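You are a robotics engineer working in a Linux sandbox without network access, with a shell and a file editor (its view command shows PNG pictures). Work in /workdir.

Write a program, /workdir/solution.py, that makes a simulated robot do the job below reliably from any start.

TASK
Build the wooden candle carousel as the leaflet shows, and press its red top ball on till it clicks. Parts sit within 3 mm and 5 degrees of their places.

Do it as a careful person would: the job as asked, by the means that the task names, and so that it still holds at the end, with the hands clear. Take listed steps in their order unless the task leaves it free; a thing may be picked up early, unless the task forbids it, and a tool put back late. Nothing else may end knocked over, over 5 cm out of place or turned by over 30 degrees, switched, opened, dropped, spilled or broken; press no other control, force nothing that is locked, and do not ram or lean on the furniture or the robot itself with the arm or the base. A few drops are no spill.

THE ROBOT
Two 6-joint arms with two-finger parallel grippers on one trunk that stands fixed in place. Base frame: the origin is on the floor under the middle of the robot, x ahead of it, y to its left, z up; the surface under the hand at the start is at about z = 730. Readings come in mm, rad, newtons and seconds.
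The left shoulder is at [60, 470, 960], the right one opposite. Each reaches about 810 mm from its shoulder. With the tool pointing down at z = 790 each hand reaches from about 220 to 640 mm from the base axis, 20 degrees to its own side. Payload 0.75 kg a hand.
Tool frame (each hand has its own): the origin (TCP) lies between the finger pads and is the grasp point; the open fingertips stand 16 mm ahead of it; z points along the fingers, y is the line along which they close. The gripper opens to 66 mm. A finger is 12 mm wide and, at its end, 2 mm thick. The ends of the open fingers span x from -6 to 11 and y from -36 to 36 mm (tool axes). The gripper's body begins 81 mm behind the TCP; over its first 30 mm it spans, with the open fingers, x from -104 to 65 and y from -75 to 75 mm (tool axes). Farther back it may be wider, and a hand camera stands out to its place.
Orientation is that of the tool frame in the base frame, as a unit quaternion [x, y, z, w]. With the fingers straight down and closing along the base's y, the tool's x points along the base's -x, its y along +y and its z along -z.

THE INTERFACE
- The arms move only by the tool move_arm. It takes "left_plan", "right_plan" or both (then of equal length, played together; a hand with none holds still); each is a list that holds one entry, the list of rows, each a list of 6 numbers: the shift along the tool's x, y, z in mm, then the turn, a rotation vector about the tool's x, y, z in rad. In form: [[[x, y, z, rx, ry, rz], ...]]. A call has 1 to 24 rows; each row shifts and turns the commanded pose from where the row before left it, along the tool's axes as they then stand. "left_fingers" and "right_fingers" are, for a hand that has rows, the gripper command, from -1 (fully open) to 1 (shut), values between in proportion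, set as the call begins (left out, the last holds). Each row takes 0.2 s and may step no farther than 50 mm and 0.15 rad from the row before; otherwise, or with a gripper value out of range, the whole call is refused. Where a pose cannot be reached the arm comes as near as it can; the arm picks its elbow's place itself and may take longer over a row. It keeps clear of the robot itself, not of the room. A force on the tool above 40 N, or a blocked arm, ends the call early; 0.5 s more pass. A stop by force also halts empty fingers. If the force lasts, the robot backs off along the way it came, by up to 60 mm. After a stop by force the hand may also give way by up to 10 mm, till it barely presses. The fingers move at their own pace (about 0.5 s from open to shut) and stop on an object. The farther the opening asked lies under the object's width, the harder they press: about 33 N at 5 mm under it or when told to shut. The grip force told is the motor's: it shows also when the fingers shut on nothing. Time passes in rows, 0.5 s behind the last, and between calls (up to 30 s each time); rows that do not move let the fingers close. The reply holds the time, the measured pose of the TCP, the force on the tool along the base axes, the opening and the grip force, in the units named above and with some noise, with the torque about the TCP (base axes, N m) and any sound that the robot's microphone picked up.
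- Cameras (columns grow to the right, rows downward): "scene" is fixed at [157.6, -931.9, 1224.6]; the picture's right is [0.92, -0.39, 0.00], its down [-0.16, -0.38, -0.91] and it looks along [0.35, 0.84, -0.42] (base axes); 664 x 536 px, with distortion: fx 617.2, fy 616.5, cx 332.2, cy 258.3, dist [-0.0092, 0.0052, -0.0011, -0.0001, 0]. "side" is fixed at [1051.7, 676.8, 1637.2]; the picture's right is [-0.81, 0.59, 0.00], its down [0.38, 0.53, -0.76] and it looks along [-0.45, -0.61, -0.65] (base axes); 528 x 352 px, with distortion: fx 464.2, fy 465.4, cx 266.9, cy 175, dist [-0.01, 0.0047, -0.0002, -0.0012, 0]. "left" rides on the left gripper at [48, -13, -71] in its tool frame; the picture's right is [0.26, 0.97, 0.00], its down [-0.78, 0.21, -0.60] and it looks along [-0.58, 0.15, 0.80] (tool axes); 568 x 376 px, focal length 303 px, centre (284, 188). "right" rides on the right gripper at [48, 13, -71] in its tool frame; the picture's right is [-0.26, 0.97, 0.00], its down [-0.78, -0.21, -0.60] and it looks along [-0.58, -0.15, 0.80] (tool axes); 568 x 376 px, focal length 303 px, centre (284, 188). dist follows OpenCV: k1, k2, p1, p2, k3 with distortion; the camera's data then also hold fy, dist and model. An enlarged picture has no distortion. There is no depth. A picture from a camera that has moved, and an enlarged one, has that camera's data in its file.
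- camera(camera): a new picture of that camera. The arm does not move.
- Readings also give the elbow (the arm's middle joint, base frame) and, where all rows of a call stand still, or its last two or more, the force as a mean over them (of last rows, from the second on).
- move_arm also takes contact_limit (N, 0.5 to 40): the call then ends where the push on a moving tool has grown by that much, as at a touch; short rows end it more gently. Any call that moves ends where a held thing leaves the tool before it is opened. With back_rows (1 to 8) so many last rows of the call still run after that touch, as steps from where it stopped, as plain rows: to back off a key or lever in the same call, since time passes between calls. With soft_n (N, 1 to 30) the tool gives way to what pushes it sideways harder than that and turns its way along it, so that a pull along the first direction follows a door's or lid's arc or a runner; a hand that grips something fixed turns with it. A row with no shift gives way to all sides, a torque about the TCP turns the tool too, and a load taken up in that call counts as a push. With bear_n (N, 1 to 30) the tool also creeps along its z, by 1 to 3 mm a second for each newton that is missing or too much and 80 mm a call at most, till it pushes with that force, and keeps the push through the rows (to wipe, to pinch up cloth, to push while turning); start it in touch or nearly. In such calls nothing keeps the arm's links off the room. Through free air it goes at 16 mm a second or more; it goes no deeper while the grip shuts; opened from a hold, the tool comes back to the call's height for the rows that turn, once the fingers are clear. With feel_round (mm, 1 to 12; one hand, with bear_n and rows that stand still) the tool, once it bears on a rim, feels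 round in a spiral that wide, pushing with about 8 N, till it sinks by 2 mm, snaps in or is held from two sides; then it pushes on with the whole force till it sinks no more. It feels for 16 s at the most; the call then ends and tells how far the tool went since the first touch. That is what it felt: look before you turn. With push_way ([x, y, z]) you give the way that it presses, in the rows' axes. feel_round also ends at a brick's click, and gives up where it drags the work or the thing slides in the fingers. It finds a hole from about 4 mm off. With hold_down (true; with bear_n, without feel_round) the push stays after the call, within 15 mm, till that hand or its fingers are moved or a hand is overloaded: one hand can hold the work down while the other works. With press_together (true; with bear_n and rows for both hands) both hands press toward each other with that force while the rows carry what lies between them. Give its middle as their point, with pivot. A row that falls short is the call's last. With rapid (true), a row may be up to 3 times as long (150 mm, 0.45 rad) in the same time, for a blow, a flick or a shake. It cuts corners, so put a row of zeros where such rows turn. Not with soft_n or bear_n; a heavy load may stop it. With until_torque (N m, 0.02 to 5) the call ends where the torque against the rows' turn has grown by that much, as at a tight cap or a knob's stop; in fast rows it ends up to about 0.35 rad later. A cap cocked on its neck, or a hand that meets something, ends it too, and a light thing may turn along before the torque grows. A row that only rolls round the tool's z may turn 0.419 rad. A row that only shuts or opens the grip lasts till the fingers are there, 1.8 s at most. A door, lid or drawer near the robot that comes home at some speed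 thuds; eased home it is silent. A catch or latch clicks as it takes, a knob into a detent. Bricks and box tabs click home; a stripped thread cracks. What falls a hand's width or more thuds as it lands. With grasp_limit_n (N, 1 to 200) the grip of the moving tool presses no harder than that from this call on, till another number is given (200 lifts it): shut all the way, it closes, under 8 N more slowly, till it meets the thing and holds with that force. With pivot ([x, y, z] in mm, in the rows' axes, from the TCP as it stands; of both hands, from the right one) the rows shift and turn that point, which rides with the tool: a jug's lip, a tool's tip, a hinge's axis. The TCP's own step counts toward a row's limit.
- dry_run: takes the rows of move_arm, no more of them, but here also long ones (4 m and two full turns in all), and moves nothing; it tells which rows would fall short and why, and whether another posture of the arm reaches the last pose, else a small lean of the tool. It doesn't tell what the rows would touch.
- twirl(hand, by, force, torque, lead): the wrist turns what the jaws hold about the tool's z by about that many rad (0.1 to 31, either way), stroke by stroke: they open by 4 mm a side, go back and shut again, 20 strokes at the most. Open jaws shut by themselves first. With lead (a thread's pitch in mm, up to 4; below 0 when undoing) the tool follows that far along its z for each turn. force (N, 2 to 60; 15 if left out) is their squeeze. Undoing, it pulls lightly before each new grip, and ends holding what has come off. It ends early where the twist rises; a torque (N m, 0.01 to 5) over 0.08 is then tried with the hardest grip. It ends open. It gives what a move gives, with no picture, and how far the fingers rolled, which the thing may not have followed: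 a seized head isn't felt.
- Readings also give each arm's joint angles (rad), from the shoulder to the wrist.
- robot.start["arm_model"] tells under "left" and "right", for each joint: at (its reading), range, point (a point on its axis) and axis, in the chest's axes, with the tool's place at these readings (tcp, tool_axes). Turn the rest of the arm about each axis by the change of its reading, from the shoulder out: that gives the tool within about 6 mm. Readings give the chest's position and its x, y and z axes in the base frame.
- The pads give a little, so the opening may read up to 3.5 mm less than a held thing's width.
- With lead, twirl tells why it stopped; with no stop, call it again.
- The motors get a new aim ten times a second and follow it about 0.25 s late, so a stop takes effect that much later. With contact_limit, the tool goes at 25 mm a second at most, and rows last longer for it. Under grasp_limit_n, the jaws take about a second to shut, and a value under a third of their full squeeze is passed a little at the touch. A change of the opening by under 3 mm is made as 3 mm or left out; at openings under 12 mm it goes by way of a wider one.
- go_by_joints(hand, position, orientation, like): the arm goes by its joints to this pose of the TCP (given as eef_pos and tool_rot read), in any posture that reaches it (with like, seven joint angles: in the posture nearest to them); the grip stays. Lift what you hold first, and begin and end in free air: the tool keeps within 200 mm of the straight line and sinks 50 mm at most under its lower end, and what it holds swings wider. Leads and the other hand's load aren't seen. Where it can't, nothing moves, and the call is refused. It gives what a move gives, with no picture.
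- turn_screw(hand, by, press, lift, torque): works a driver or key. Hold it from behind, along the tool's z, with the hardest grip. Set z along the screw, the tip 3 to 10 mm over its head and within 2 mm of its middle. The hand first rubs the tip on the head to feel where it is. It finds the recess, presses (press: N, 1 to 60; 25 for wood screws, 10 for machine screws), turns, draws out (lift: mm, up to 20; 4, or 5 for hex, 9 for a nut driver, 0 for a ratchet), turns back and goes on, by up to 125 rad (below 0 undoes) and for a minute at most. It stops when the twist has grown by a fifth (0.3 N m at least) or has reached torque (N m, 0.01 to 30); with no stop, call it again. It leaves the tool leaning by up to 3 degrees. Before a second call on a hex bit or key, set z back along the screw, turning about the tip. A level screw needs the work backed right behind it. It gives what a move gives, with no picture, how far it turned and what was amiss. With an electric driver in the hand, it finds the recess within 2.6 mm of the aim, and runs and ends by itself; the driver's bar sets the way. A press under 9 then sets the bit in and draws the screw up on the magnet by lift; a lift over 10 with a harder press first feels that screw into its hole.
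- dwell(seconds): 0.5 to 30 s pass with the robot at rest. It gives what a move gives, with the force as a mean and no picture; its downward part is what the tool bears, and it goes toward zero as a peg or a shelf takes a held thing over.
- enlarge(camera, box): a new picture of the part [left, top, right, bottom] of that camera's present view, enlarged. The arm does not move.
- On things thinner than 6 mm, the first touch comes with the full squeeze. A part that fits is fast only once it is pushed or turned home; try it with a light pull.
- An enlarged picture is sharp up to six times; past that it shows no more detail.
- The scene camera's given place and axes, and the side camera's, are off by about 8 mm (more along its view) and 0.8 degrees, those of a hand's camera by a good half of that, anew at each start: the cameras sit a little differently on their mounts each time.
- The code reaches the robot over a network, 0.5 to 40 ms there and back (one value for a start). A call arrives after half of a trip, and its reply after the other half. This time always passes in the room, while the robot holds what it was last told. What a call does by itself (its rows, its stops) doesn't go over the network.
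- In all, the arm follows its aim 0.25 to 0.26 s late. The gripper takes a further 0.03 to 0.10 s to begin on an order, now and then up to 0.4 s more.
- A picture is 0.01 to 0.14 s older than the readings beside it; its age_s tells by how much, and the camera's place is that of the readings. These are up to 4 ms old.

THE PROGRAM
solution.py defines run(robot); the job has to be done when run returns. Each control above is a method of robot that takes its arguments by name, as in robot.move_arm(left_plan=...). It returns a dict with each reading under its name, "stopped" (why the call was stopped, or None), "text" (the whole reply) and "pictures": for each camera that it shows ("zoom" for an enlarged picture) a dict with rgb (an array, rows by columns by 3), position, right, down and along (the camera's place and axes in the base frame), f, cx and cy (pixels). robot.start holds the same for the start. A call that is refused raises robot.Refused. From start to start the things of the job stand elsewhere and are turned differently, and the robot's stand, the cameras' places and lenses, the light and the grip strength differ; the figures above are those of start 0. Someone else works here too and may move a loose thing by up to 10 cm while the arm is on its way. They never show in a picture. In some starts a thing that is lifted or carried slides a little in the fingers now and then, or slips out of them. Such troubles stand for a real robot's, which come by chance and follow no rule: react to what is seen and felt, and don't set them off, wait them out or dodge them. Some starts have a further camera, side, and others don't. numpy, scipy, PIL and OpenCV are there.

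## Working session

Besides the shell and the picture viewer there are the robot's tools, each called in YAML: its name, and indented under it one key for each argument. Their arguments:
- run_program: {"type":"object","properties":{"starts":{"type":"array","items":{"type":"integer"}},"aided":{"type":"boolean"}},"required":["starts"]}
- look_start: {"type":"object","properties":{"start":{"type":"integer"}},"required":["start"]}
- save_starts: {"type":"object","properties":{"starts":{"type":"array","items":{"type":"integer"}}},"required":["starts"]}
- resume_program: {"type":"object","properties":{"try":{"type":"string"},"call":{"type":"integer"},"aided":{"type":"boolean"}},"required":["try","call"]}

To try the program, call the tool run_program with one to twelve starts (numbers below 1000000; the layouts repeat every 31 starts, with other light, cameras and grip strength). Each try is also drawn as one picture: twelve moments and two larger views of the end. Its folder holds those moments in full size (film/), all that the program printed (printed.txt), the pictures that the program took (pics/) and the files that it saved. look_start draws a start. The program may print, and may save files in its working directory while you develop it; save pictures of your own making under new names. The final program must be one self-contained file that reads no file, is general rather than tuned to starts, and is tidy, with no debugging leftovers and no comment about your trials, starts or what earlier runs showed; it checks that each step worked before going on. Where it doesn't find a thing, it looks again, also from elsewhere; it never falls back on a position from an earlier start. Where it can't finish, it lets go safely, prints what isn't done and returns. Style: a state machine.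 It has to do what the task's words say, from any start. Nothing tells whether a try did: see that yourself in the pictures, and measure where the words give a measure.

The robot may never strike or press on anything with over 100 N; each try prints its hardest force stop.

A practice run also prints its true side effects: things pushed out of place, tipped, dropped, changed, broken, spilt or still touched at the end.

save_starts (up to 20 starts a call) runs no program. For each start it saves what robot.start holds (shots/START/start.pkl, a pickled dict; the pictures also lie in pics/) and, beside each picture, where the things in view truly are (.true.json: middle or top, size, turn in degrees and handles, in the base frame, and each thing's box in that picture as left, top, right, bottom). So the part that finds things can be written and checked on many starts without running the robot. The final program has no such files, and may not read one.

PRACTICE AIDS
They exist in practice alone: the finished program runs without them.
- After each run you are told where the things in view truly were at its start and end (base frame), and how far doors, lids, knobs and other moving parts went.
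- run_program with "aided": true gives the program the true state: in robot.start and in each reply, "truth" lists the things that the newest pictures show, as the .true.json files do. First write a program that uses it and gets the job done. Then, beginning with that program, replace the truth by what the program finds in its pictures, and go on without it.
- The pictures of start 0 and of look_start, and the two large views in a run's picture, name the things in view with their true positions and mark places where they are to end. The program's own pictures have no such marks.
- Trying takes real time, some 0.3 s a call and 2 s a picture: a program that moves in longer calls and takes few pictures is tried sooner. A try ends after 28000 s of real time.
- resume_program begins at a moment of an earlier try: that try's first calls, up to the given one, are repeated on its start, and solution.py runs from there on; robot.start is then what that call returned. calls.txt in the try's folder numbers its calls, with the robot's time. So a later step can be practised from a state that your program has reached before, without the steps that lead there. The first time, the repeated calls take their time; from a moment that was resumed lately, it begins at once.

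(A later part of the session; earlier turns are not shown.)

```bash
cd /workdir; cat dev/e_arm.py; cat dev/z_dev.py
```

```text
# ---------------------------------------------------------------- the arms

SHOULDERS = {"left": np.array([60.0, 470, 960]), "right": np.array([60.0, -470, 960])}
TIP, PAD_X, OPEN = 16.0, 3.5, 66.0      # fingertips ahead of the TCP, their middle beside it, widest opening


def finger_section(depth):
    """A finger's extent at a depth behind its tip: along x, and outward from the tip's inner face."""
    return (np.interp(depth, [0, 66, 89], [-1.4, -28.5, -20]), np.interp(depth, [0, 48, 66, 89], [8.4, 18, 27.5, 20]),
            0.11 * depth, np.interp(depth, [0, 46, 76], [1.6, 23, 27.5]))


def finger_shape(side):
    """The front of a finger as its own camera sees it."""
    sections = [(depth, finger_section(depth)) for depth in (0, 40)]
    shape = Shape().solid([(x, side * y, 14.5 - depth) for depth, s in sections for x in s[:2] for y in s[2:]], BLACK)
    shape.edges = shape.edges[shape.edges[:, 2] > -24]
    shape.edges[:, 13] = OUTLINE
    return shape.done()


def hand_spheres():
    """Spheres (x, y, z, radius) that fill the shut hand, and the way each one moves as the fingers open."""
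    rows = []
    for depth in (1, 3.5, 6.5, 10, 14.5, 20, 27, 36, 48, 62, 78):
        x0, x1, y0, y1 = finger_section(depth)
        r = (y1 - y0) / 2
        for x in np.linspace(x0 + 0.8 * r, x1 - 0.8 * r, 4 if depth < 7 or depth > 50 else 3):
            rows += [(x, side * (y0 + r), TIP - depth, r, side) for side in (-1, 1)]
    rows += [(21, side * 24, -53, 6.5, side) for side in (-1, 1)]
    rows += [(x, y, -87, 16, 0) for x in (-8, 8) for y in np.linspace(-63, 63, 7)]
    rows += [(x, side * y, z, r, 0) for side in (-1, 1) for x, y, z, r in
             [(-26, 18, -100, 16), (22, 16, -96, 14), (52, 16, -86, 13), (-80, 8, -120, 21), (-97, 8, -110, 20)]]
    rows += [(-10, 0, -120, 30, 0), (-52, 0, -122, 20, 0), (0, 0, -160, 40, 0), (0, 0, -200, 40, 0)]
    return np.array(rows)


HAND_SPHERES = hand_spheres()
FOREARM_STOPS, UPPER_ARM_STOPS = np.linspace(0, 0.85, 7)[:, None], np.linspace(0, 0.8, 5)[:, None]
RADII = np.r_[HAND_SPHERES[:, 3], [36] * len(FOREARM_STOPS), [48] * len(UPPER_ARM_STOPS)]
STIFFNESS = np.array([100, 240, 280, 60, 190, 30])                # of the joints, in N m a rad
PLAY_OF_JOINTS = np.array([3.1, 12.3, 5.3, 3.4, 4.4, 4.5]) / 1000   # half of each one's dead band, unloaded
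JITTER = np.repeat([0.8, 0.0025], 3)                              # of the pose at which the motors aim
JOINT_SETS = np.column_stack(grid(*[[0, 1]] * 6))[1:]
LOCAL_SPREAD = np.array([0.9, 0.9, 0.9, 0.003, 0.003, 0.003])    # what the calibration leaves unexplained


def hand_points(width):
    return HAND_SPHERES[:, :3] + np.outer(HAND_SPHERES[:, 4], Y) * width / 2


def picture_pose(picture):
    R = Rotation.from_matrix(np.c_[picture["right"], picture["down"], picture["along"]]).as_matrix()
    return pose(picture["position"], R)


class Setback(Exception):
    """A step did not go as planned."""


class Blocked(Setback):
    """There is no way to a posture."""


class Stopped(Setback):
    """A move ended early."""

    def __init__(self, why, arm=None):
        super().__init__(why)
        self.arm = arm


class Arm:
    """One arm: where its hand truly is, and moves that allow for the friction in its joints."""

    # Calibration: joint offsets, the shift and turn of the arm's root, and those of the hand on the wrist.
    SPREAD = np.r_[[0.02, 0.015, 0.015, 0.06, 0.03, 0.035], [15, 15, 4], [0.008] * 3, [1.0] * 3, [0.008] * 3]
    # Servo: the shift and turn of the true command from the one reckoned, and each joint's play and bias.
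    SERVO_SPREAD = np.r_[[3] * 3, [0.006] * 3, [0.001, 0.003, 0.002, 0.001, 0.001, 0.001], [0.0005, 0.003, 0.002, 0.002, 0.002, 0.001]]

    def __init__(self, robot, hand, sounds):
        self.robot, self.hand, self.shoulder, self.sounds = robot, hand, SHOULDERS[hand], sounds
        self.errors, self.doubt = np.zeros(18), np.diag(self.SPREAD ** 2)
        self.outlooks = []                             # postures from which it has looked over the table
        self.touch_up = np.eye(4)                      # what the latest pictures added to the calibration
        self.read(robot.start)
        self.way = np.zeros(6)                         # which way each joint is being driven
        self.play, self.bias, self.servo_doubt = PLAY_OF_JOINTS.copy(), np.zeros(6), np.diag(self.SERVO_SPREAD ** 2)
        self.command = self.q + 0.8 * self.lead(self.q, 0)
        self.mount = inv(forward(self.shoulder, self.q)) @ picture_pose(robot.start["pictures"][hand])
        self.hold = None                               # how it holds a part
        self.trail = np.array([self.q])                # the postures of its latest move

    @property
    def held(self):
        return self.hold and self.hold.part

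    @property
    def grip(self):
        """The held part's pose in the tool's frame."""
        return inv(self.hold.T)

    def read(self, reply):
        """Takes the joint angles from a reply, sharpened by the finer reading of the tool's pose."""
        q = np.delete(reply[self.hand + "_joint angles"], 2) * MIRROR[self.hand]
        T = pose(reply[self.hand + "_eef_pos"], Rotation.from_quat(reply[self.hand + "_tool_rot"]).as_matrix())
        weight = 1 / np.repeat([0.08, 0.0007], 3)
        A = np.vstack([jacobian(self.shoulder, q) * weight[:, None], np.eye(6) / 0.0006])
        miss = step_between(forward(self.shoulder, q), T, T[:3, 3]) * weight
        self.q = q + np.linalg.lstsq(A, np.r_[miss, np.zeros(6)], rcond=None)[0]
        self.width = reply[self.hand + "_width"]
        self.sounds += re.findall(r"\b(click|snap|pop)\b", " ".join(re.findall(r"heard:.*", reply["text"])))

    # ---- where the hand is

    def model(self, q, errors):
        flange = nudged(forward(self.shoulder, q + errors[..., :6]), errors[..., 6:12], self.shoulder)
        return flange @ pose(errors[..., 12:15], turn(errors[..., 15:]))

    def slopes(self, q, about):
        """How the tool's pose, taken about a point, changes with each calibration value."""
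        varied = self.model(q, self.errors + 1e-5 * np.eye(18))
        return step_between(self.model(q, self.errors), varied, about).T / 1e-5

    @property
    def tool(self):
        return self.touch_up @ self.model(self.q, self.errors)

    def solve(self, T):
        """The joint readings at which the tool has these poses."""
        wrist = pose(self.errors[12:15], turn(self.errors[15:]))
        root = self.touch_up @ nudged(np.eye(4), self.errors[6:12], self.shoulder)
        return inverse(self.shoulder, inv(root) @ T @ inv(wrist)) - self.errors[:6]

    def strain(self, q):
        """How awkward postures are: 0 when easy, about 1 for each joint near its limit, infinite beyond."""
        wrist_out = UPPER_ARM * np.sin(q[..., 1:2] + UPPER_BEND) + FOREARM * np.sin(q[..., 1:2] + q[..., 2:3])
        room = np.concatenate([np.minimum(q - Q_MIN, Q_MAX - q) / [0.3, 0.2, 0.6, 0.5, 0.4, 0.5], wrist_out / 100 - 1.1], -1)
        with np.errstate(invalid="ignore"):
            cost = np.maximum(1 - room, 0) ** 2 @ [2, 2, 8, 2, 2, 2, 2] + 0.03 * q[..., 3] ** 2 + 0.01 * q[..., 5] ** 2
            return np.where(np.all(room > 0.08, -1), cost, np.inf)

    def points(self, q, width):
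        """The centres of the spheres that fill the arm, in one posture or many."""
        _, joints, _ = chain(self.shoulder, q + self.errors[:6])
        root, elbow, wrist = (joints[..., k:k + 1, :] + self.errors[6:9] for k in (0, 2, 3))
        hand = apply(self.touch_up @ self.model(q, self.errors), hand_points(width))
        return np.concatenate([hand, elbow + FOREARM_STOPS * (wrist - elbow), root + UPPER_ARM_STOPS * (elbow - root)], -2)

    def spheres(self):
        return np.c_[self.points(self.q, self.width), RADII]

    def camera(self):
        """The prior on the pose of the hand's camera."""
        body, about = Body(self.hand, None, self.tool @ self.mount), self.tool[:3, 3]
        J = self.slopes(self.q, about)
        prior = Prior(body, 0, 0, about)
        prior.root = np.linalg.cholesky(J @ self.doubt @ J.T + np.diag(LOCAL_SPREAD ** 2))
        return prior

    def sighted(self, prior):
        """Takes the camera's fitted pose as true for the moves that follow, and betters the calibration by it."""
        camera, before = prior.body, self.errors
        J = self.slopes(self.q, prior.about)
        miss = step_between(self.model(self.q, self.errors) @ self.mount, camera.T, prior.about)
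        surprise = miss @ np.linalg.solve(J @ self.doubt @ J.T + np.diag(LOCAL_SPREAD ** 2), miss)
        sighting(self, camera, miss, surprise)  #dev
        self.doubt = self.doubt * np.clip(surprise / 25, 1, 4)
        expected = J @ self.doubt @ J.T + np.diag(LOCAL_SPREAD ** 2)
        gain = self.doubt @ J.T @ np.linalg.inv(expected)
        for _ in range(3):
            miss = step_between(self.model(self.q, self.errors) @ self.mount, camera.T, prior.about)
            self.errors = before + gain @ (miss + J @ (self.errors - before))
        self.doubt = self.doubt - gain @ (expected - camera.spread) @ gain.T + np.diag((0.015 * self.SPREAD) ** 2)
        self.touch_up = camera.T @ inv(self.model(self.q, self.errors) @ self.mount)

    # ---- moves

    def lead(self, q, way):
        """How far the command must lie from each joint to drive it this way, or with 0 to leave it at rest."""
        T, points, axes = chain(self.shoulder, q)
        weights = [(7.8, (points[1] + points[2]) / 2, 2), (6.9, (points[2] + points[3]) / 2, 3), (2.9, points[3], 4),
                   (7.4, apply(T, [-15, 0, -115]), 6)]
        load = sum(w * np.cross(axes, points - p)[:, 2] * (np.arange(6) < n) for w, p, n in weights) / 1000
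        return way * (self.play + abs(load) * [0, 0.001, 0.0007, 0, 0, 0]) - load * [0, 0.0031, 0.0013, 0.011, 0.0035, 0] + self.bias

    def learn(self, driven):
        """Betters the servo's values by where the driven joints have come to."""
        J = jacobian(self.shoulder, self.command)
        to_joints = np.linalg.inv(J)
        about_shoulder = np.eye(6)
        about_shoulder[:3, 3:] = np.cross(np.eye(3), forward(self.shoulder, self.command)[:3, 3] - self.shoulder).T
        H = np.c_[to_joints @ about_shoulder, -np.diag(self.way), -np.eye(6)]
        noise = (to_joints * JITTER ** 2) @ to_joints.T + 1e-6 * np.eye(6)
        miss = (self.q + self.lead(self.q, self.way) - self.command)[driven]
        expected = (H @ self.servo_doubt @ H.T + noise)[np.ix_(driven, driven)]
        if miss @ np.linalg.solve(expected, miss) < 60:
            gain = self.servo_doubt @ H[driven].T @ np.linalg.inv(expected)
            change = gain @ miss
            self.command, self.play, self.bias = self.command + H[:, :6] @ change[:6], self.play + change[6:12], self.bias + change[12:]
            self.servo_doubt = self.servo_doubt - gain @ expected @ gain.T
        self.servo_doubt += np.diag((0.05 * self.SERVO_SPREAD) ** 2)

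    def send(self, commands, **options):
        """Takes the command through these joint angles, one row each."""
        for k in range(0, len(commands), 24):
            batch = commands[k:k + 24]
            poses = forward(self.shoulder, np.vstack([self.command, batch]))
            steps = inv(poses[:-1]) @ poses[1:]
            rows = np.c_[steps[:, :3, 3], rotvec(steps[:, :3, :3])]
            reply = self.robot.move_arm(**{self.hand + "_plan": [rows.tolist()]}, **options)
            self.read(reply)
            said(self, reply)  #dev
            self.command = batch[-1].copy()
            if reply["stopped"] or "out of reach" in reply["text"]:
                self.command, self.servo_doubt = self.q.copy(), np.diag((2 * self.SERVO_SPREAD) ** 2)
                raise Stopped(f"the {self.hand} arm stopped: {reply['stopped'] or 'out of reach'}", self)

    def follow(self, path, pace=44.0, free=True, **options):
        """Moves the joints from where they are through the given readings, at most `pace` mm a row."""
        path = np.vstack([self.q, path])
        poses = forward(self.shoulder, path)
        between = step_between(poses[:-1], poses[1:], poses[:-1, :3, 3])
        effort = np.max([np.linalg.norm(between[:, :3], axis=1) / pace, np.linalg.norm(between[:, 3:], axis=1) / 0.11,
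                         abs(np.diff(path, axis=0)).max(1) / 0.14], 0)
        along = np.r_[0, np.cumsum(effort + 1e-9)]
        stops = np.linspace(0, along[-1], int(along[-1]) + 2)
        path = np.column_stack([np.interp(stops, along, joint) for joint in path.T])
        steps = np.diff(path, axis=0)
        ways = np.sign(steps) * (abs(steps) > 0.0004 / len(steps))
        leads = np.array([self.lead(q, way) for q, way in zip(path[1:], ways)])
        slack = leads[0] - (self.command - self.q)
        commands = np.vstack([self.command + 0.8 * slack, path[1:] + leads])[int(len(steps) == 1):]
        self.trail, self.way = path, ways[-1]
        self.send(self.within_rows(commands), **options)
        logged(self, path, 1, free)  #dev
        driven = self.way * (path[-1] - path[max(len(path) - 4, 0)]) > 0.0025
        if free and driven.any():
            self.learn(driven)

    def retreat(self):
        """Goes back a little along a move that ended early."""
        reached = np.argmin(np.linalg.norm(self.trail - self.q, axis=1))
        self.follow(self.trail[[max(reached - 1, 0), max(reached - 2, 0)]], 12.0, False)

    def within_rows(self, commands):
        """The same commands, with any step that is too long for a row split up."""
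        commands = np.vstack([self.command, commands])
        poses = forward(self.shoulder, commands)
        steps = step_between(poses[:-1], poses[1:], poses[:-1, :3, 3])
        counts = np.maximum(np.linalg.norm(steps[:, :3], axis=1) / 49, np.linalg.norm(steps[:, 3:], axis=1) / 0.147)
        return np.vstack([np.linspace(a, b, int(n) + 2)[1:] for a, b, n in zip(commands, commands[1:], counts)])

    def line(self, start, goal):
        """Joint readings along the straight way between two poses of the tool."""
        step = step_between(start, goal, start[:3, 3])
        count = int(np.linalg.norm(step * [1, 1, 1, 100, 100, 100]) / 6) + 2
        return self.solve(nudged(start, np.linspace(0, 1, count)[1:, None] * step, start[:3, 3]))

    def glide(self, goal, pace=12.0, **options):
        """Moves the tool straight to a pose nearby."""
        path = self.line(self.tool, goal)
        if not np.all((path > Q_MIN - 0.04) & (path < Q_MAX + 0.04)) or abs(np.diff(np.vstack([self.q, path]), axis=0)).max() > 0.5:
            raise Blocked(f"the {self.hand} arm cannot reach there")
        self.follow(path, pace, **options)

    def withdraw(self, goal, pace):
        """Glides to a pose nearby, or else goes as near to it as the joints allow."""
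        try:
            self.glide(goal, pace)
        except Blocked:
            self.edge(goal, apply(goal, TIP * Z), False)

    def edge(self, goal, point, free=True):
        """One short move toward a pose, true at a point that rides with the tool.

        Only those joints are driven that do more good than their jitter does harm; friction holds the rest."""
        here, weight = apply(self.tool @ inv(goal), point), np.array([1, 1, 0.6, 45, 45, 45])
        J = self.slopes(self.q, here)[:, :6] * weight[:, None] * JOINT_SETS[:, None]
        low, high = np.clip(Q_MIN - self.q, -0.2, 0), np.clip(Q_MAX - self.q, 0, 0.2)
        miss, steps, cure = step_between(self.tool, goal, here) * weight, 0, np.linalg.pinv(J, 1e-3)
        for _ in range(2):
            steps = np.clip(steps + (cure @ miss[..., None])[..., 0], low, high)
            miss = step_between(self.touch_up @ self.model(self.q + steps, self.errors), goal, point) * weight
        jitter = np.sum((J @ np.linalg.inv(jacobian(self.shoulder, self.q)) * JITTER) ** 2, (1, 2))
        doubt = np.sum(np.sum(J ** 2, 1) * (self.play * np.where(steps * self.way > 0, 0.1, 0.3)) ** 2, 1)
        best = np.argmin(np.sum(miss ** 2, 1) + 0.6 * jitter + doubt + 0.03 * JOINT_SETS.sum(1))
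        self.follow([self.q + steps[best]], 8.0, free)

    def reach(self, goal, point, within):
        """Glides to a pose, and edges on while a point that rides with the tool misses its place."""
        self.glide(goal, 8.0)
        for _ in range(3):
            if np.linalg.norm(apply(self.tool @ inv(goal), point) - point) > within:
                self.edge(goal, point)

    def lean(self, q, force, point):
        """How far the command must lie beyond the joints for the hand to bear on a point with a force (N)."""
        torque = np.cross(point - forward(self.shoulder, q)[:3, 3], force)
        return jacobian(self.shoulder, q).T @ np.r_[force, torque] / 1000 / STIFFNESS

    def push(self, force, point, rows=5):
        """Leans on a point with a force for a moment."""
        lean = self.lean(self.q, force, point + forward(self.shoulder, self.q)[:3, 3] - self.tool[:3, 3])
        pressed = self.q + self.lead(self.q, np.clip(lean / 0.004, -1, 1)) + lean
        self.trail = np.array([self.q])
        self.send(self.within_rows(np.vstack([np.linspace(self.command, pressed, rows), pressed, pressed])))
        self.send(self.within_rows(np.linspace(pressed, self.q + self.lead(self.q, 0), 3)))

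    def fingers(self, width, rows=1):
        """Sets the opening while the arm stands still; 0 shuts the fingers on what is between them."""
        self.send(np.tile(self.command, (rows, 1)), **self.opening(width))

    def opening(self, width):
        return {self.hand + "_fingers": float(np.clip(1 - 2 * width / OPEN, -1, 1))}


# ---- dev only
import pickle as _pk, os as _os, time as _tm, json as _js, sys as _sys, re as _re
np.set_printoptions(suppress=True, linewidth=220, precision=2)
DEV = dict(calls=0, out=None, t0=_tm.time(), sim=0.0, looks=0, cfg={})


def note(*a):
    if DEV['out']:
        print('[%d %.0fs %.0fr]' % (DEV['calls'], DEV['sim'], _tm.time() - DEV['t0']), *[np.round(np.array(x, float), 2).tolist() if isinstance(x, (float, np.floating, tuple)) else x for x in a], file=DEV['out'], flush=True)


def trace(e):
    if not isinstance(e, Setback) and DEV['out']:
        import traceback; traceback.print_exc(file=DEV['out']); DEV['out'].flush()


def miss(A, B, about):
    return (step_between(B, A, about) * [1, 1, 1, 1 / DEG, 1 / DEG, 1 / DEG]).round(1).tolist()


def tilt_of(hold):
    T = hold.T
    return int(round(np.arctan2(np.hypot(T[0, 2], T[1, 2]), -T[2, 2]) / DEG)) * (1 if T[2, 0] > 0 else -1)


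def said(arm, reply):
    if DEV['cfg'].get('raw') and reply['stopped']: note('stopped', reply['stopped'])
    extra = [l for l in reply['text'].split('\n') if l and not _re.match(r'(time_s|left_|right_|chest|truth|\w+ joints allow)', l)]
    if extra: note('said', arm.hand, extra)
    if DEV['cfg'].get('forces'): note('force', reply[arm.hand + '_wrist_force'], reply[arm.hand + '_width'])


def logged(arm, path, driven, free):
    if DEV['out']:
        with open('moves.txt', 'a') as f:
            print(HANDS.index(arm.hand), int(free), int(arm.hold is not None), *path[0], *path[-1], *arm.command, *arm.q, *(arm.way * driven), *(path[-1] - path[-2]), file=f)


def sighting(arm, camera, miss, surprise):
    if DEV['out']:
        with open('sight.txt', 'a') as f:
            print(DEV['calls'], HANDS.index(arm.hand), int(arm.hold is not None), surprise, *arm.q, *arm.way, *(camera.T @ inv(arm.mount))[:3].ravel(), *miss, *np.sqrt(np.diag(camera.spread)), file=f)


def sketch(look):
    ims = []
    for v in look.views:
        im = np.clip(v.rgb, 0, 255).astype(np.uint8)[..., ::-1].copy()
        for c in contours([v], look.others + [look.part], look.bodies, 300):
            c.scan(4); ok = ((abs(c.offset) < 1.6) & (c.merit > 0.25)).any(1)
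            for u, o in zip(c.origin, ok):
                col = ((0, 255, 0) if o else (0, 0, 255)) if c.body is look.part else ((255, 255, 0) if o else (255, 0, 255))
                cv2.circle(im, tuple((u * 16).astype(int)), 16, col, -1, cv2.LINE_AA, 4)
        cv2.putText(im, v.camera.name, (3, 14), 0, 0.5, (0, 255, 255), 1)
        ims.append(cv2.resize(im, (568, 376), interpolation=cv2.INTER_AREA))
    while len(ims) % 3: ims.append(ims[0] * 0)
    return np.vstack([np.hstack(ims[k:k + 3]) for k in range(0, len(ims), 3)])


def looked(look):
    per = ['%s%.2f/%d' % (v.camera.name[:2], *agreement([v], [look.part], look.bodies)) for v in look.views]
    low = sorted((s, int(n), b.name) for b in look.others for s, n in [agreement(look.wide, [b], look.bodies)] if n > 2 * b.shape.radius + 100)[:1]
    note('look', look.part.name, '%.2f' % agreement(look.views, [look.part], look.bodies)[0], ' '.join(per), 'low', *['%.2f/%d %s' % l for l in low], 'sd', np.sqrt(np.diag(look.part.spread))[:3].round(2).tolist())
    if DEV['out']:
        cv2.imwrite('look%04d.jpg' % DEV['calls'], sketch(look), [cv2.IMWRITE_JPEG_QUALITY, 85])


class _Counting:
    def __init__(self, robot): self._r = robot
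    def __getattr__(self, name):
        f = getattr(self._r, name)
        if name in ('start', 'Refused'): return f
        def call(**kw):
            DEV['calls'] += 1
            r = f(**kw)
            DEV['sim'] = r.get('time_s', DEV['sim'])
            return r
        return call


def _ids():
    table = {'place%d' % k: p for k, p in enumerate(PLACES)}
    table.update({'shape' + k: s for k, s in SHAPES.items()})
    table.update({'class' + k: c for k, c in globals().items() if isinstance(c, type) and c.__module__ == Job.__module__})
    return table


def dump_job(job, path):
    back = {id(v): k for k, v in _ids().items()}
    class P(_pk.Pickler):
        def persistent_id(self, o):
            if o is job.room.robot: return 'robot'
            if o is job.room.lenses: return 'lenses'
            return back.get(id(o))
    with open(path, 'wb') as f: P(f, 1).dump(job)


def load_job(path, robot):
    table = _ids(); table['robot'] = robot
    table['lenses'] = _pk.load(open(_os.path.dirname(path) + '/lenses.pkl', 'rb'))
    class U(_pk.Unpickler):
        def persistent_load(self, k): return table[k]
    return U(open(path, 'rb')).load()


def before_look(room, arms, part, spot):
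    if DEV['out'] and DEV.get('job'):
        DEV['job'].look_args = arms, part, spot
        dump_job(DEV['job'], 'lk%04d.pkl' % DEV['calls'])


def checkpoint(job):
    DEV['job'] = job
    note('=====', job.state)
    dump_job(job, 'ck%04d_%s.pkl' % (DEV['calls'], job.state))
    cfg = DEV['cfg']
    built = sum(bool(p.place) for p in job.room.parts)
    DEV['states'] = DEV.get('states', 0) + 1
    if built >= cfg.get('until', 99) or DEV['states'] > cfg.get('states', 9999) or _os.path.exists('/workdir/STOP'):
        raise _Stop()


def _dropping(shares):
    real = Fitting.arrive
    def arrive(self):
        if shares.get(self.part.name):
            share, arm, room = shares[self.part.name].pop(0), self.arm, self.room
            room.travel(room.other(arm), REST)
            arm.touch_up = np.eye(4)
            path = Space(room, arm).route(arm.solve(self.tool(self.place.depth + HOVER)), arm.width, 6, 0.05)
            if path is not None:
                arm.follow(path[:max(int(len(path) * share), 1)], 32.0)
                note('EV DROP', self.part.name, (apply(arm.tool @ arm.grip, self.part.shape.middle) - room.base.p).round().tolist())
                arm.fingers(min(arm.width + 20, OPEN), 3); arm.fingers(0, 4)
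                raise Stopped('practice drop', arm)
        real(self)
    Fitting.arrive = arrive


class _Stop(Exception):
    pass


def run(robot):
    DEV['out'] = open('log.txt', 'w')
    cfg = DEV['cfg'] = _js.load(open('/workdir/cfg.json'))
    cfg.update(cfg.get('by', {}).get(_os.getcwd().split('start')[-1], {}))
    if cfg.get('drop'): _dropping(cfg['drop'])
    robot = _Counting(robot)
    if cfg.get('resume'):
        job = load_job('/workdir/' + cfg['resume'], robot)
        DEV['calls'] = int(_re.search(r'ck(\d+)', cfg['resume']).group(1))
        for a in job.room.arms: a.__dict__.setdefault('trail', np.array([a.q])); a.sounds = job.room.__dict__.setdefault('sounds', [])
        for k, v in dict(setback=None, setbacks=0, turns=0, best=0, spurned=[], handovers=0, inspected=False, surveyed=True).items(): job.__dict__.setdefault(k, v)
        if cfg.get('state'): job.state = cfg['state']
    else:
        job = Job(robot)
    _pk.dump(job.room.lenses, open('lenses.pkl', 'wb'))
    try:
        if cfg.get('script'): exec(open('/workdir/' + cfg['script']).read(), dict(globals(), job=job, room=job.room, robot=robot))
        else: job.run()
    except _Stop: pass
    except Exception:
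        import traceback; traceback.print_exc(file=DEV['out']); DEV['out'].flush(); print('crashed')
    for b in job.room.bodies() if job.room.base else []:
        if b.place or b is job.room.base: note('end', b.name, apply(inv(job.room.base.T), b.p).round(1).tolist() if b.place else b.p.round(1).tolist(), 'tilt %.1f' % (angle_between(b.up, Z) / DEG), 'head %.1f' % (heading(inv(job.room.base.T) @ b.T) / DEG))
```

```bash
cd /workdir; cat tmp/ed.py; cat build.sh; cat lg; cat sm; cat tmp/q7.py; cat tmp/q9.py; cat tmp/r12.py; ls runs | tail -12
```

```text
def sub(f,a,b):
    f='/workdir/dev/'+f if '/' not in f else f
    s=open(f).read(); assert s.count(a)==1,(f,a,s.count(a)); open(f,'w').write(s.replace(a,b))
def between(f,a,b,new):
    f='/workdir/dev/'+f if '/' not in f else f
    s=open(f).read(); assert s.count(a)==1,(f,a,s.count(a)); i=s.index(a); j=len(s) if b is None else s.index(b,i); open(f,'w').write(s[:i]+new+s[j:])
#!/bin/sh
# ./build.sh '{"until":3}'  -> dev build with that cfg;  ./build.sh final -> clean build
cd /workdir/dev
if [ "$1" = final ]; then cat [a-k]_*.py | grep -v '#dev$' > ../solution.py
else cat [a-k]_*.py z_dev.py > ../solution.py; echo "${1:-{\}}" > ../cfg.json; fi
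#!/bin/bash
# lg run [from_call] [lines]: compact log
awk -v f="${2:-0}" '{c=substr($1,2)+0; if (c>=f || $1 !~ /^\[/) print}' /workdir/runs/$1/log.txt | sed -E 's/^\[([0-9]+) [0-9]+s [0-9]+r\]/\1/; s/, / /g' | cut -c1-${W:-170} | grep -v "${V:- look }" | head -${3:-70}
#!/usr/bin/env python3
# sm run...: one line per built part
import sys,re
for r in sys.argv[1:]:
    print(r);cur=None;t0=0
    for l in open(f'/workdir/runs/{r}/log.txt'):
        m=re.match(r'\[(\d+) (\d+)s (\d+)r\] +(.*)',l)
        if not m: print('   ',l.rstrip()[:200]);continue
        c,s,rt,x=int(m[1]),int(m[2]),int(m[3]),m[4]
        if cur is None: cur=dict(c=c,plan='',seen=0,steps=0,push=[],low=1,ev=[])
        if x.startswith('plan'): p=x.split();cur['plan']+=f'{p[1]} {p[3][0]}{p[4]}({p[2]})'+(f'@{p[5]}' if float(p[5]) else '')+' '
        elif x.startswith('seen'): cur['seen']+=1
        elif x.startswith('step'): cur['steps']+=1
        elif x.startswith('push'): cur['push'].append(x.split()[1])
        elif x.startswith('look'): cur['low']=min(cur['low'],float(x.split()[2]))
        elif x.startswith('===== hand'): cur['ev'].append('HO')
        elif x.startswith(('SETBACK','said','EV','missing [\'')): cur['ev'].append(f'{c}:'+x.replace('np.float64','')[:70])
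        elif x.startswith('built'):
            print(f" {cur['c']}-{c} {rt-t0}r {cur['plan']}seen{cur['seen']} st{cur['steps']} push{','.join(cur['push'])} low{cur['low']} {x[6:].replace(', ',' ')}",*cur['ev']);cur=None;t0=rt
    if cur and (cur['plan'] or cur['ev']): print(f" {cur['c']}-{c} {rt-t0}r {cur['plan']}seen{cur['seen']} st{cur['steps']}",*cur['ev'])
    print(f' total {s}s {rt}r')
from devtools import *
g=load(*ALL);globals().update({k:v for k,v in g.items() if k[0]!='_' and k not in('load','sheet','draw')})
for run in sys.argv[1:]:
  for f in sorted(glob.glob(f'runs/{run}/ck*_fetch.pkl')):
    job=job_from(g,f);room=job.room;old=job.plan;kind=old.part.name
    loose=[p for p in room.parts if p.name==kind and not p.place]
    cost,h,a=Planner(room,kind,True).best_pick(loose)
    print(run[4:],f[-14:-10],kind,old.arm.hand[0],tilt_of(old),'->',h.arm.hand[0],tilt_of(h),'%.1f'%cost,round(a/DEG),flush=True)
from devtools import *
g=load(*ALL);globals().update({k:v for k,v in g.items() if k[0]!='_' and k not in('load','sheet','draw')})
def name(i): return 'h%s'%HAND_SPHERES[i,:3].round().astype(int).tolist() if i<len(HAND_SPHERES) else 'limb%d'%(i-len(HAND_SPHERES))
for f in sorted(glob.glob('runs/03[78]*/ck*_hand_over.pkl')+glob.glob('runs/04*/ck*_hand_over.pkl')):
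    try: job=job_from(g,f)
    except Exception as e: continue
    room=job.room;hold,q,on=job.plan;G,Tk=hold.arm,on.arm
    G.touch_up=Tk.touch_up=np.eye(4);G.q=q;room.bodies();out=[]
    for back in (0,STAND_OFF):
        qt=Tk.solve(on.tool@pose(-back*Z));A,B=G.points(q,hold.width),Tk.points(qt,on.opened)
        D=cdist(A,B)-RADII[:,None]-RADII;far=(SURENESS<0.62)
        Df=np.where(far[:,None]|far,D,999);i,j=np.unravel_index(Df.argmin(),D.shape)
        load_=apply(hold.part.T,hold.part.shape.skin);L=(cdist(load_,B)-RADII).min()
        out.append('all %.0f far %.0f %s %s part %.0f'%(D.min(),Df.min(),name(i),name(j),L))
    print(f[5:16],f[-18:-14],hold.part.name,G.hand[0],tilt_of(hold),tilt_of(on),'q2 %.2f %.2f'%(q[2],qt[2]),' | '.join(out))
from devtools import *
import resource
g=load(*ALL);globals().update({k:v for k,v in g.items() if k[0]!='_' and k not in('load','sheet','draw')})
for run in sys.argv[1:]:
  seen=set()
  for f in sorted(glob.glob(f'runs/{run}/ck*_carry.pkl')):
    job=job_from(g,f);room=job.room;arm=[a for a in room.arms if a.held][0]
    key=(arm.held.name,arm.hand,arm.hold.index)
    if key in seen: continue
    seen.add(key);t=time.time()
    try:
        T=best_lay(room,arm.hold);P=T@arm.grip;out=f'{(P[:3,3]-room.base.p).round()} up{P[2,2]:.1f}'
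    except Setback as e: out='!!! '+str(e)
    print(run[4:],f[-14:-10],*key,tilt_of(arm.hold),out,'%.1fs'%(time.time()-t))
print(resource.getrusage(0).ru_maxrss/1e3,'MB')
038_start6
039_start4
040_start4
041_start10
042_start6
043_start20
043_start21
044_start1
044_start13
044_start35
044_start69
045_start35
```

```bash
cd /workdir; V='crept|  step|look |  seen' ./lg 045_start35 928 150
```

```text
928 ===== fit
932    crept 0 0.89
933    crept 1 0.13
937 look vane 0.86 le0.88/423 le0.86/736 ri0.86/247 ri0.85/632 low 0.86/676 hub sd [0.34 0.33 0.24]
937   seen [-2.0 -1.4 -0.1 -3.5 0.3 -0.2] 2.73 28.52 host tilt 2.41
937 SETBACK the vane has shifted in the hand
937 ===== recover
938    crept 0 0.55
939    crept 1 0.14
941 follow base 0.89 [0.0 0.0 0.0 0.0 0.0 0.0]
942    crept 0 0.33
944 look vane 0.91 le0.90/418 le0.92/425 low 0.86/435 vane sd [0.55 1.47 0.59]
944 ===== carry
944 carry 5.88 5.88 None
944 ===== fit
948    crept 0 1.68
949    crept 1 0.31
953 look vane 0.82 le0.86/422 le0.80/711 ri0.74/234 ri0.86/519 low 0.73/252 post sd [0.33 0.32 0.22]
953   seen [3.2 -4.5 0.2 -0.4 -0.3 -0.8] 5.1 28.97 host tilt 2.51
955    crept 0 1.69
956    crept 1 0.32
956   step 20.97 3.82 5.52
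958    crept 0 0.79
959    crept 1 0.43
959   step 13.4 0.63 11.51
960    crept 0 0.53
961    crept 1 0.45
965 look vane 0.84 le0.84/418 le0.87/727 ri0.74/266 ri0.85/529 low 0.70/252 post sd [0.3 0.34 0.18]
965   seen [-1.5 -0.1 -0.1 0.2 0.5 -0.9] 1.97 12.59 host tilt 3.27
967    crept 0 0.57
968    crept 1 0.22
968   step 13.4 1.14 11.25
970    crept 0 0.66
971    crept 1 0.76
972    crept 2 0.71
973    crept 3 0.51
974    crept 4 0.51
974   step 13.4 0.37 14.33
976    crept 0 2.51
977    crept 1 0.26
977   step 7.9 0.58 8.37
978    crept 0 0.2
982 look vane 0.86 le0.84/418 le0.88/668 ri0.79/198 ri0.87/431 low 0.78/252 post sd [0.3 0.37 0.18]
982   seen [-0.2 -0.2 -0.0 -0.4 0.1 -0.7] 0.69 9.16 host tilt 3.26
984    crept 0 0.31
984   step 5.16 0.9 5.09
985    crept 0 0.42
989 look vane 0.82 le0.85/428 le0.82/623 ri0.83/194 ri0.79/410 low 0.77/256 post sd [0.3 0.37 0.18]
989   seen [-0.3 -0.4 -0.0 -0.4 0.2 -0.4] 0.68 4.88 host tilt 3.23
991    crept 0 0.28
991   step 0.88 1.13 0.92
992    crept 0 0.21
996 look vane 0.80 le0.83/420 le0.84/576 ri0.76/165 ri0.71/373 low 0.80/256 post sd [0.3 0.38 0.18]
996   seen [-0.3 -0.5 0.0 -0.5 0.1 -0.2] 0.6 1.32 host tilt 3.49
998    crept 0 0.19
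998   step -1.0 0.77 1.44
1000    crept 0 0.14
1000   step -1.0 0.76 1.63
1000 push 2
1003    crept 0 0.29
1007 look vane 0.79 le0.83/416 le0.83/559 ri0.80/165 ri0.67/366 low 0.78/256 post sd [0.3 0.38 0.18]
1007   seen [-0.3 -0.9 0.0 -2.6 -0.2 -0.4] 0.49 0.8 host tilt 3.99
1010    crept 0 0.42
1015 look vane 0.90 sc0.88/364 le0.79/369 le0.96/680 ri0.89/341 ri0.91/649 low 0.69/389 post sd [0.25 0.29 0.12]
1015 built [0.3 0.2 1.1 0.2 3.6 0.1] True
1015 ===== choose
1015 plan vane 5.14 left 38 -60.0
1015 ===== turn
1018    crept 0 2.33
1019    crept 1 0.2
1023 look vane 0.89 sc0.92/564 si0.91/583 ri0.81/490 ri0.89/766 low 0.66/1136 rack tray sd [0.25 0.3 0.14]
1028 at grasp [1.4 0.9 3.0 -0.0 -0.3 -0.3]
1033    crept 0 1.34
1034    crept 1 0.26
1037     locate right 0 0.63 2137.97 1.39
1037     locate right 1 0.63 2141.7 1.47
1038 look hub 0.91 sc0.89/928 si0.90/452 ri0.98/212 low 0.68/661 rack tray sd [0.24 0.28 0.09]
1038 EV turned -60.0 [np.float64(-0.4590257378044488) np.float64(-2.472512463227658)]
1038 ===== choose
1038 plan vane 3.09 left 38 0.0
1038 ===== fetch
1040    crept 0 5.82
1041    crept 1 0.27
1044     locate left 0 0.36 2722.64 1.29
1044     locate left 1 0.81 2703.67 3.55
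1045 look vane 0.88 sc0.96/464 si0.83/475 le0.86/685 le0.89/730 low 0.71/3966 rack tray sd [0.36 0.34 0.19]
1048 at grasp [0.3 -0.4 0.2 -0.1 -0.0 -0.0]
1049 width 11.5 of 12.2
1051    crept 0 2.12
1052    crept 1 0.19
1054     locate left 0 0.71 1768.72 2.07
1054     locate left 1 0.71 1770.23 2.09
1055 raised? 0.68 0.66 [ 0.  0. -0.]
1055 look vane 0.87 sc0.78/301 le0.86/482 le0.93/489 low 0.56/376 vane sd [0.44 0.49 0.59]
1056 ===== carry
1056 carry 1.61 1.61 None
1056 ===== fit
1060    crept 0 1.38
1061    crept 1 0.27
1066 look vane 0.88 sc0.96/579 le0.85/494 le0.89/563 ri0.80/143 ri0.78/303 low 0.74/418 vane sd [0.28 0.29 0.15]
1066   seen [1.9 1.5 -0.1 -1.7 0.2 -0.3] 3.02 28.4 host tilt 2.78
1068    crept 0 0.66
1069    crept 1 0.18
1069   step 20.4 2.33 20.61
1071    crept 0 0.34
1071   step 14.4 0.98 13.78
1073    crept 0 0.58
1074    crept 1 0.17
1074   step 13.78 1.5 14.31
1076    crept 0 0.16
1076   step 14.31 0.53 13.78
1077    crept 0 0.19
1082 look vane 0.88 sc0.94/673 le0.83/486 le0.83/490 ri0.91/183 ri0.88/410 low 0.75/427 vane sd [0.26 0.27 0.14]
1082   seen [-0.3 -0.9 0.0 -0.2 0.4 0.1] 0.57 14.04 host tilt 2.79
1084    crept 0 0.55
1085    crept 1 0.17
1085   step 7.9 1.09 5.74
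1086    crept 0 0.25
1091 look vane 0.87 sc0.92/598 le0.80/495 le0.78/460 ri0.94/159 ri0.95/360 low 0.74/433 vane sd [0.26 0.27 0.15]
1091   seen [-0.6 -0.5 0.0 0.0 0.2 0.5] 0.25 6.46 host tilt 3.12
1093    crept 0 0.45
1093   step 2.46 0.87 2.35
1095    crept 0 0.29
1095   step -1.0 1.1 0.74
1096    crept 0 0.21
1101 look vane 0.85 sc0.97/593 le0.79/489 le0.66/462 ri0.91/150 ri0.94/355 low 0.75/430 vane sd [0.25 0.27 0.15]
1101   seen [-0.4 -0.5 0.0 0.0 0.8 0.1] 0.24 0.92 host tilt 2.89
1104    crept 0 0.47
1110 look vane 0.92 sc0.95/799 si0.93/443 le0.89/668 le0.89/816 ri0.89/313 ri0.93/578 low 0.72/184 tree sd [0.21 0.24 0.12]
1110 built [0.3 0.2 0.9 0.7 4.0 0.1] True
1110 ===== choose
1110 plan vane 9.13 left -38 150.0
1110 ===== turn
1114    crept 0 1.4
1115    crept 1 0.14
1119 look vane 0.94 sc0.96/846 si0.94/431 ri0.89/382 ri0.92/622 low 0.72/468 vane sd [0.27 0.3 0.1]
1122 at grasp [0.3 -0.5 0.9 0.3 0.4 -0.0]
1128    crept 0 1.48
1129    crept 1 0.52
1130    crept 2 0.66
1131    crept 3 0.41
1134 look hub 0.94 si0.92/540 ri0.94/336 ri0.95/735 low 0.74/1035 stand tray sd [0.28 0.3 0.11]
1134 EV turned 150.0 [np.float64(-0.42586676068415497) np.float64(25.040034662285688)]
1134 ===== choose
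1134 plan vane 5.44 left -38 0.0
1134 ===== fetch
1136    crept 0 6.5
1137    crept 1 0.21
1140 look vane 0.90 si0.83/403 le0.86/366 le0.96/664 low 0.73/2925 rack tray sd [0.4 0.44 0.3]
1143 at grasp [-0.3 -0.2 -0.1 -0.3 0.4 0.1]
```

```bash
cd /workdir; cat dev/h_search.py
```

```text
# ---------------------------------------------------------------- finding the parts

def stood(x, y, z, angle=0.0):
    return pose((x, y, z), axis_turn(2, angle))


# The holders on the trays, the larger of two like-coloured kinds first.
HOLDERS = {
    "turntable": ("stand tray", [stood(90, -75, 9, 60 * DEG)]),
    "post": ("stand tray", [stood(-45, y, 9.4) for y in (80, 0, -80)]),
    "frame": ("stand tray", [stood(62, 52, 16)]),
    "vane": ("rack tray", [stood(x, 105, 24.6, -90 * DEG) for x in range(-115, 116, 46)]),
    "tree": ("rack tray", [stood(45, -100, 8), stood(45, -45, 8), stood(105, -72, 8)]),
    "hub": ("rack tray", [stood(-95, -72, 8, 30 * DEG)]),
    "candle": ("stand tray", [stood(-110, y, 8) for y in (80, 0, -80)]),
    "ball": ("rack tray", [stood(-20, -72, 8)]),
}
# A part's telling paint, the spots that show it, the turns that repeat its shape, and where down is as it may lie.
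LOOKS = {
    "turntable": (WHITE, [(0, 0, 16)], 3, [(0, 0, -1), (0.4, 0, -1), (1, 0, 0.22)]),
    "post": (PALE, [(0, 0, 72)], 0, [(1, 0, 0), (1, 0, -0.35)]),
    "frame": (PALE, [(0, 0, 6)], 3, [(0, 0, -1), (0, 0, 1)]),
    "vane": (PALE, [(68, 0, 5), (15, 0, 5)], 1, [(0, -0.2, 1), (0.15, 0.45, -0.9), (0.1, 0, -1), (0, 0.9, -0.4), (0, -1, 0.3)]),
    "tree": (GREEN, [(0, 0, 28)], 0, [(0, 0, -1), (1, 0, -0.6), (1, 0, 0.1)]),
    "hub": (RED, [(0, 0, 11)], 6, [(0, 0, -1), (0, 0, 1)]),
    "candle": (RED, [(0, 0, 33)], 0, [(0, 0, -1), (1, 0, 0)]),
    "ball": (RED, [(0, 0, 21)], 0, [(0, 0, -1), (1, 0, -0.2), (1, 0, 0.5), (0.5, 0, 1)]),
}


def lying(room, kind, point):
    """For each way in which a part may lie, its poses with one of its spots at a point, or as near over it as can be."""
    _, spots, repeats, downs = LOOKS[kind]
    poses = []
    for spot, down in product(spots, downs):
        level = repeats != 1 and down[0] == 0
        headings = np.arange(0, 360 / (repeats or 360) if level else 360, 20) * DEG
        lowest = room.floor(point[None])[0] + ((SHAPES[kind].skin - spot) @ unit(down)).max()
        at = np.r_[point[:2], max(lowest, point[2] - 5)]
        poses.append(pose(at, axis_turn(2, headings) @ swing(unit(down), -Z)) @ pose(-np.array(spot)))
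    return poses


def right_way_up(views, part, others):
    """A vane looks the same either way up but for its peg: turns it over if the pictures show the peg on the other side."""
    if part.name == "vane" and not part.place:
        ways = []
        for part.T in (part.T, part.T @ nudged(np.eye(4), np.r_[0, 0, 0, np.pi * X], 4.75 * Z)):
            share, length = agreement(views, [part], others)
            ways.append(((share - GONE) * length, part.T))
        part.T = max(ways, key=first)[1]


class Search:
    """Looks in a set of views for the parts whose places are not known."""

    def __init__(self, room, views):
        self.room, self.views = room, views

    def missing(self):
        return [kind for kind, (_, holders) in HOLDERS.items()
                for _ in range(len(holders) - sum(part.name == kind for part in self.room.parts))]

    def check(self, kind, T):
        """Adds a missing part to the room if it is seen in this pose."""
        if kind in self.missing():
            _, fit, part = self.try_poses(kind, [[T]], T[:3, 3], 1.5, 0.02)
            if fit > FOUND:
                self.room.parts.append(part)

    def check_holders(self):
        for kind, (tray, holders) in HOLDERS.items():
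            for holder in holders:
                self.check(kind, self.room.furniture[tray].T @ holder)

    def review(self):
        """Follows the known parts that have stirred, and forgets those that are gone, or loose and in doubt."""
        room = self.room
        for rotor in room.built("turntable") + room.built("hub"):
            prior = room.leeway(rotor, 0.03, 0.4)
            views = self.best_views(rotor, room.bodies())
            if agreement(views, prior.group, room.bodies())[0] < SURE:
                hunt(views, prior.group, prior, room.bodies())
        room.adjust(self.views)
        gone = []
        for part in room.parts:
            near = self.near(part)
            views = self.best_views(part, near)
            right_way_up(views, part, near)
            if part.place and not room.sits(part, part.place):
                fits = [(agreement(views, [part], near)[0] - 0.05, part.T)]
                part.T = room.seated(part)
                refine(views, [part], [Prior(part, 0.5, 0.03, part.p)], near, (4, 3))
                part.T = max(fits + [(agreement(views, [part], near)[0], part.T)], key=first)[1]
            share, length = agreement(views, [part], near)
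            note("   review", part.name, share, length)  #dev
            if length > 150 and share < SURE and self.settle(part, views, near, 3, 0.1)[0] < (FOUND if part.place else SURE):
                gone.append(part)
        room.parts = [part for part in room.parts if part not in gone]
        room.take_stock()

    def run(self, enough):
        """Adds what it finds to the room, and returns the kinds that are still missing. A stray part must agree well enough."""
        self.check_holders()
        for place in self.room.open_places():
            if self.room.built(place.host):
                self.check(place.kind, self.room.seat(place))
                self.room.take_stock()
        for kind in self.missing():
            found = []
            for spot in self.spots(kind):
                worth, fit, part = self.try_poses(kind, lying(self.room, kind, spot), spot, [6, 6, 4], 0.14)
                skin = apply(part.T, part.shape.skin)
                note("   stray", kind, spot.round().tolist(), fit, part.middle.round().tolist(), np.mean(skin[:, 2] < self.room.floor(skin) - 3))  #dev
                if fit > enough and np.mean(skin[:, 2] < self.room.floor(skin) - 3) < 0.05:
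                    found.append((worth, part))
                    if fit > SURE + 0.08:
                        break
            if found:
                self.room.parts.append(max(found, key=first)[1])
        return self.missing()

    def near(self, part):
        return [body for body in self.room.bodies() if np.linalg.norm(body.middle - part.middle) < body.shape.radius + 200]

    def spots(self, kind):
        """The likeliest points over the table at which the views show a kind's paint and no known thing."""
        paint = LOOKS[kind][0]
        axes = np.arange(160, 860, 4.0), np.arange(-680, 560, 4.0), TABLE + np.arange(6, 60, 8.0)
        points = np.column_stack(grid(*axes))
        shown, seen = np.zeros((2, len(self.views), len(points)), np.float32)
        for k, view in enumerate(self.views):
            row, col, seen[k] = view.cell(*view.project(points))
            painted = view.paint(paint) * (view.stands_out(self.room.base.p) if paint == PALE else 1)
            shown[k] = painted[row, col] * seen[k]
        some = np.flatnonzero(shown.sum(0) > np.maximum(0.25 * seen.sum(0), 1.2))
        shown, seen = shown[:, some], seen[:, some] > 0
        for body in self.room.bodies():
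            back = inv(body.T)
            local = apply(back, points[some])
            alike = (WOOD if paint == PALE else paint) in body.shape.edges[:, 14]
            for k, view in enumerate(self.views):
                eye, ray = apply(back, view.camera.p), local[seen[k]]
                seen[k, seen[k]] = ~body.shape.hides(eye, ray + alike * 300 * unit(ray - eye), 1.5)
        score = np.zeros(len(points))
        score[some] = ((shown * seen).sum(0) / (seen.sum(0) + 1.5)) ** 3
        score = cv2.GaussianBlur(score.reshape([len(axis) for axis in axes]), (0, 0), 2.0).ravel()
        chosen = []
        while score.max() > 0.004 and len(chosen) < 7:
            chosen.append(points[np.argmax(score)])
            score[np.linalg.norm((points - chosen[-1])[:, :2], axis=1) < 25] = 0
        return chosen

    def try_poses(self, kind, ways, about, shift, tilt):
        """Fits a new part from the poses of each way of lying, and returns the best: its worth, agreement and body."""
        room, part = self.room, Body(kind, SHAPES[kind], ways[0][0])
        near = self.near(part)
        views, fits = self.best_views(part, near), []
        for poses in ways:
            ranked = []
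            for part.T in poses:
                ranked.append((hunt(views[:4], [part], Prior(part, shift, tilt, about), near, 240), part.T))
            for _, part.T in sorted(ranked, key=first, reverse=True)[:2]:
                fit, length = self.settle(part, views, near, np.multiply(shift, 0.5), tilt)
                fits.append(((fit - 0.35) * length, fit * min(length / 150, 1), part.T))
        worth, fit, part.T = max(fits, key=first)
        clash = any(body.shape.inside(apply(inv(body.T) @ part.T, part.shape.skin), 0.3).any(1).mean() > 0.3
                    for body in near if body in room.parts)
        return worth, fit * (not clash), part

    def best_views(self, part, near):
        """The sharpest view of a part from each camera that sees it, the best first."""
        best = {}
        for view in self.views:
            if view.covers(part):
                worth = Contour(view, part, near).span.sum()
                if worth > best.get(view.camera, (None, 30))[1]:
                    best[view.camera] = view, worth
        return [view for view, _ in sorted(best.values(), key=lambda entry: -entry[1])][:6]

    @staticmethod
    def settle(part, views, near, shift, tilt):
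        """Fits a part closely, also in its other turns about its axis, and tells how well it agrees."""
        repeats = LOOKS[part.name][2]
        hunt(views, [part], Prior(part, shift, tilt * 0.7), near, 600)
        refine(views, [part], [Prior(part, shift, tilt)], near, (5, 3))
        right_way_up(views, part, near)
        if repeats > 1:
            start, fits = part.T, []
            for angle in np.arange(0, 360 / repeats, 8) * DEG:
                part.T = start @ spin(angle)
                fits.append((agreement(views, [part], near)[0], angle))
            part.T = start @ spin(max(fits)[1])
            refine(views, [part], [Prior(part, 1, 0.05)], near, (5, 3))
        return agreement(views, [part], near)
```

```bash
cd /workdir; V='crept\|  step\|look \|  seen\|review\|locate' ./lg 045_start35 1134 110
```

```text
1134 EV turned 150.0 [np.float64(-0.42586676068415497) np.float64(25.040034662285688)]
1134 ===== choose
1134 plan vane 5.44 left -38 0.0
1134 ===== fetch
1143 at grasp [-0.3 -0.2 -0.1 -0.3 0.4 0.1]
1144 width 10.9 of 12.2
1150 ===== carry
1150 carry 2.17 2.17 None
1150 ===== fit
1222 push 2
1247 built [0.2 0.5 1.1 1.0 3.4 0.0] True
1247 ===== choose
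1247 plan vane 19.99 left -30 -60.0
1247 ===== turn
1257 at grasp [-0.4 -0.3 0.1 0.1 0.2 0.2]
1268 EV turned -60.0 [np.float64(-0.9368441764897748) np.float64(26.80907649773353)]
1268 ===== choose
1268 plan vane 16.71 left 30 0.0
1268 ===== fetch
1278 at grasp [0.9 -0.4 -0.0 -0.6 -0.2 0.0]
1279 width 10.9 of 12.2
1287 raised? 0.63 0.79 [0.4 0.6 0. ]
1288 ===== carry
1288 carry inf 14.68 90
1288 ===== hand_over
1289 narrow way 6
1304 at grasp [2.6 -3.9 1.8 -0.4 0.1 -0.5]
1305 width 0.0 of 9.4
1307 SETBACK the right hand missed the vane
1307 ===== recover
1319 follow base 0.84 [0.0 -0.0 -0.0 0.0 0.0 0.0]
1325 ===== carry
1325 carry inf 25.0 None
1325 ===== put_aside
1326 said left ['heard: thud' 'stopped in row 7 (left hand): the held thing left the tool; the commanded pose is now the measured one']
1326 SETBACK the left arm stopped: stopped in row 7 (left hand): the held thing left the tool; the commanded pose is now the measured one
1326 ===== recover
1329 ===== search
1333 follow base 0.86 [0.0 0.0 0.0 0.0 -0.0 0.0]
1335 follow stand tray 0.87 [-0.0 0.0 0.0 -0.0 0.0 -0.0]
1337 follow rack tray 0.99 [0.0 0.0 0.0 0.0 -0.0 -0.0]
1391    stray vane [408.0 124.0 744.0] 0.86 [402.0 114.0 747.0] 0.0
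1391 missing []
1391 ===== choose
1391 plan vane 15.09 left -180 0.0
1391 ===== fetch
1401 at grasp [0.5 -0.8 -0.8 -0.2 0.4 0.3]
1402 width 10.9 of 12.2
1410 ===== carry
1410 carry inf 8.73 -30
1410 ===== hand_over
1424 at grasp [0.7 1.1 -0.8 -0.1 0.1 0.4]
1425 width 10.9 of 12.2
1434 ===== carry
1434 carry 1.23 1.23 None
1434 ===== fit
1502 built [0.2 -0.4 1.1 0.8 4.4 0.0] True
1502 ===== choose
1502 plan vane 16.7 left 30 0.0
1502 ===== fetch
1512 at grasp [-0.0 -0.7 -0.6 0.5 -0.1 0.2]
1513 width 10.9 of 12.2
1519 raised? 0.76 0.92 [ 1.6 -0.6 -1.4]
1520 ===== carry
1520 carry inf 14.67 90
1520 ===== hand_over
1522 narrow way 5
1540 at grasp [3.1 -1.1 15.8 1.0 -1.3 -0.6]
1541 width 0.0 of 9.4
1543 SETBACK the right hand missed the vane
1543 ===== recover
1553 follow base 0.85 [0.0 0.0 0.0 0.0 -0.0 0.0]
1559 ===== carry
1559 carry inf 25.0 None
1559 ===== put_aside
1559 SETBACK no room to lay the vane down
1559 ===== recover
1565 follow base 0.86 [-0.0 0.0 0.0 0.0 0.0 0.0]
1571 ===== carry
1571 carry inf 25.0 None
1571 ===== put_aside
1571 SETBACK no room to lay the vane down
1571 ===== recover
1575 follow base 0.85 [0.0 0.0 0.0 0.0 0.0 -0.0]
1575 ===== put_aside
1575 SETBACK no room to lay the vane down
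1575 ===== recover
1579 follow base 0.85 [0.0 0.0 0.0 0.0 0.0 0.0]
1585 ===== carry
1585 carry inf 25.0 None
1585 ===== put_aside
1585 SETBACK no room to lay the vane down
1585 ===== recover
1589 follow base 0.86 [-0.0 -0.0 0.0 0.0 0.0 -0.0]
1594 ===== carry
1594 carry inf 25.0 None
1594 ===== put_aside
1594 SETBACK no room to lay the vane down
1594 ===== recover
1598 follow base 0.86 [0.0 0.0 0.0 -0.0 0.0 -0.0]
1598 ===== put_aside
1598 SETBACK no room to lay the vane down
1598 ===== recover
1601 follow base 0.86 [0.0 0.0 0.0 -0.0 0.0 -0.0]
1606 ===== carry
1606 carry inf 25.0 None
1606 ===== put_aside
1606 SETBACK no room to lay the vane down
1606 ===== give_up
1608 end base [482.0 -92.8 730.0] tilt 0.0 head -0.0
```

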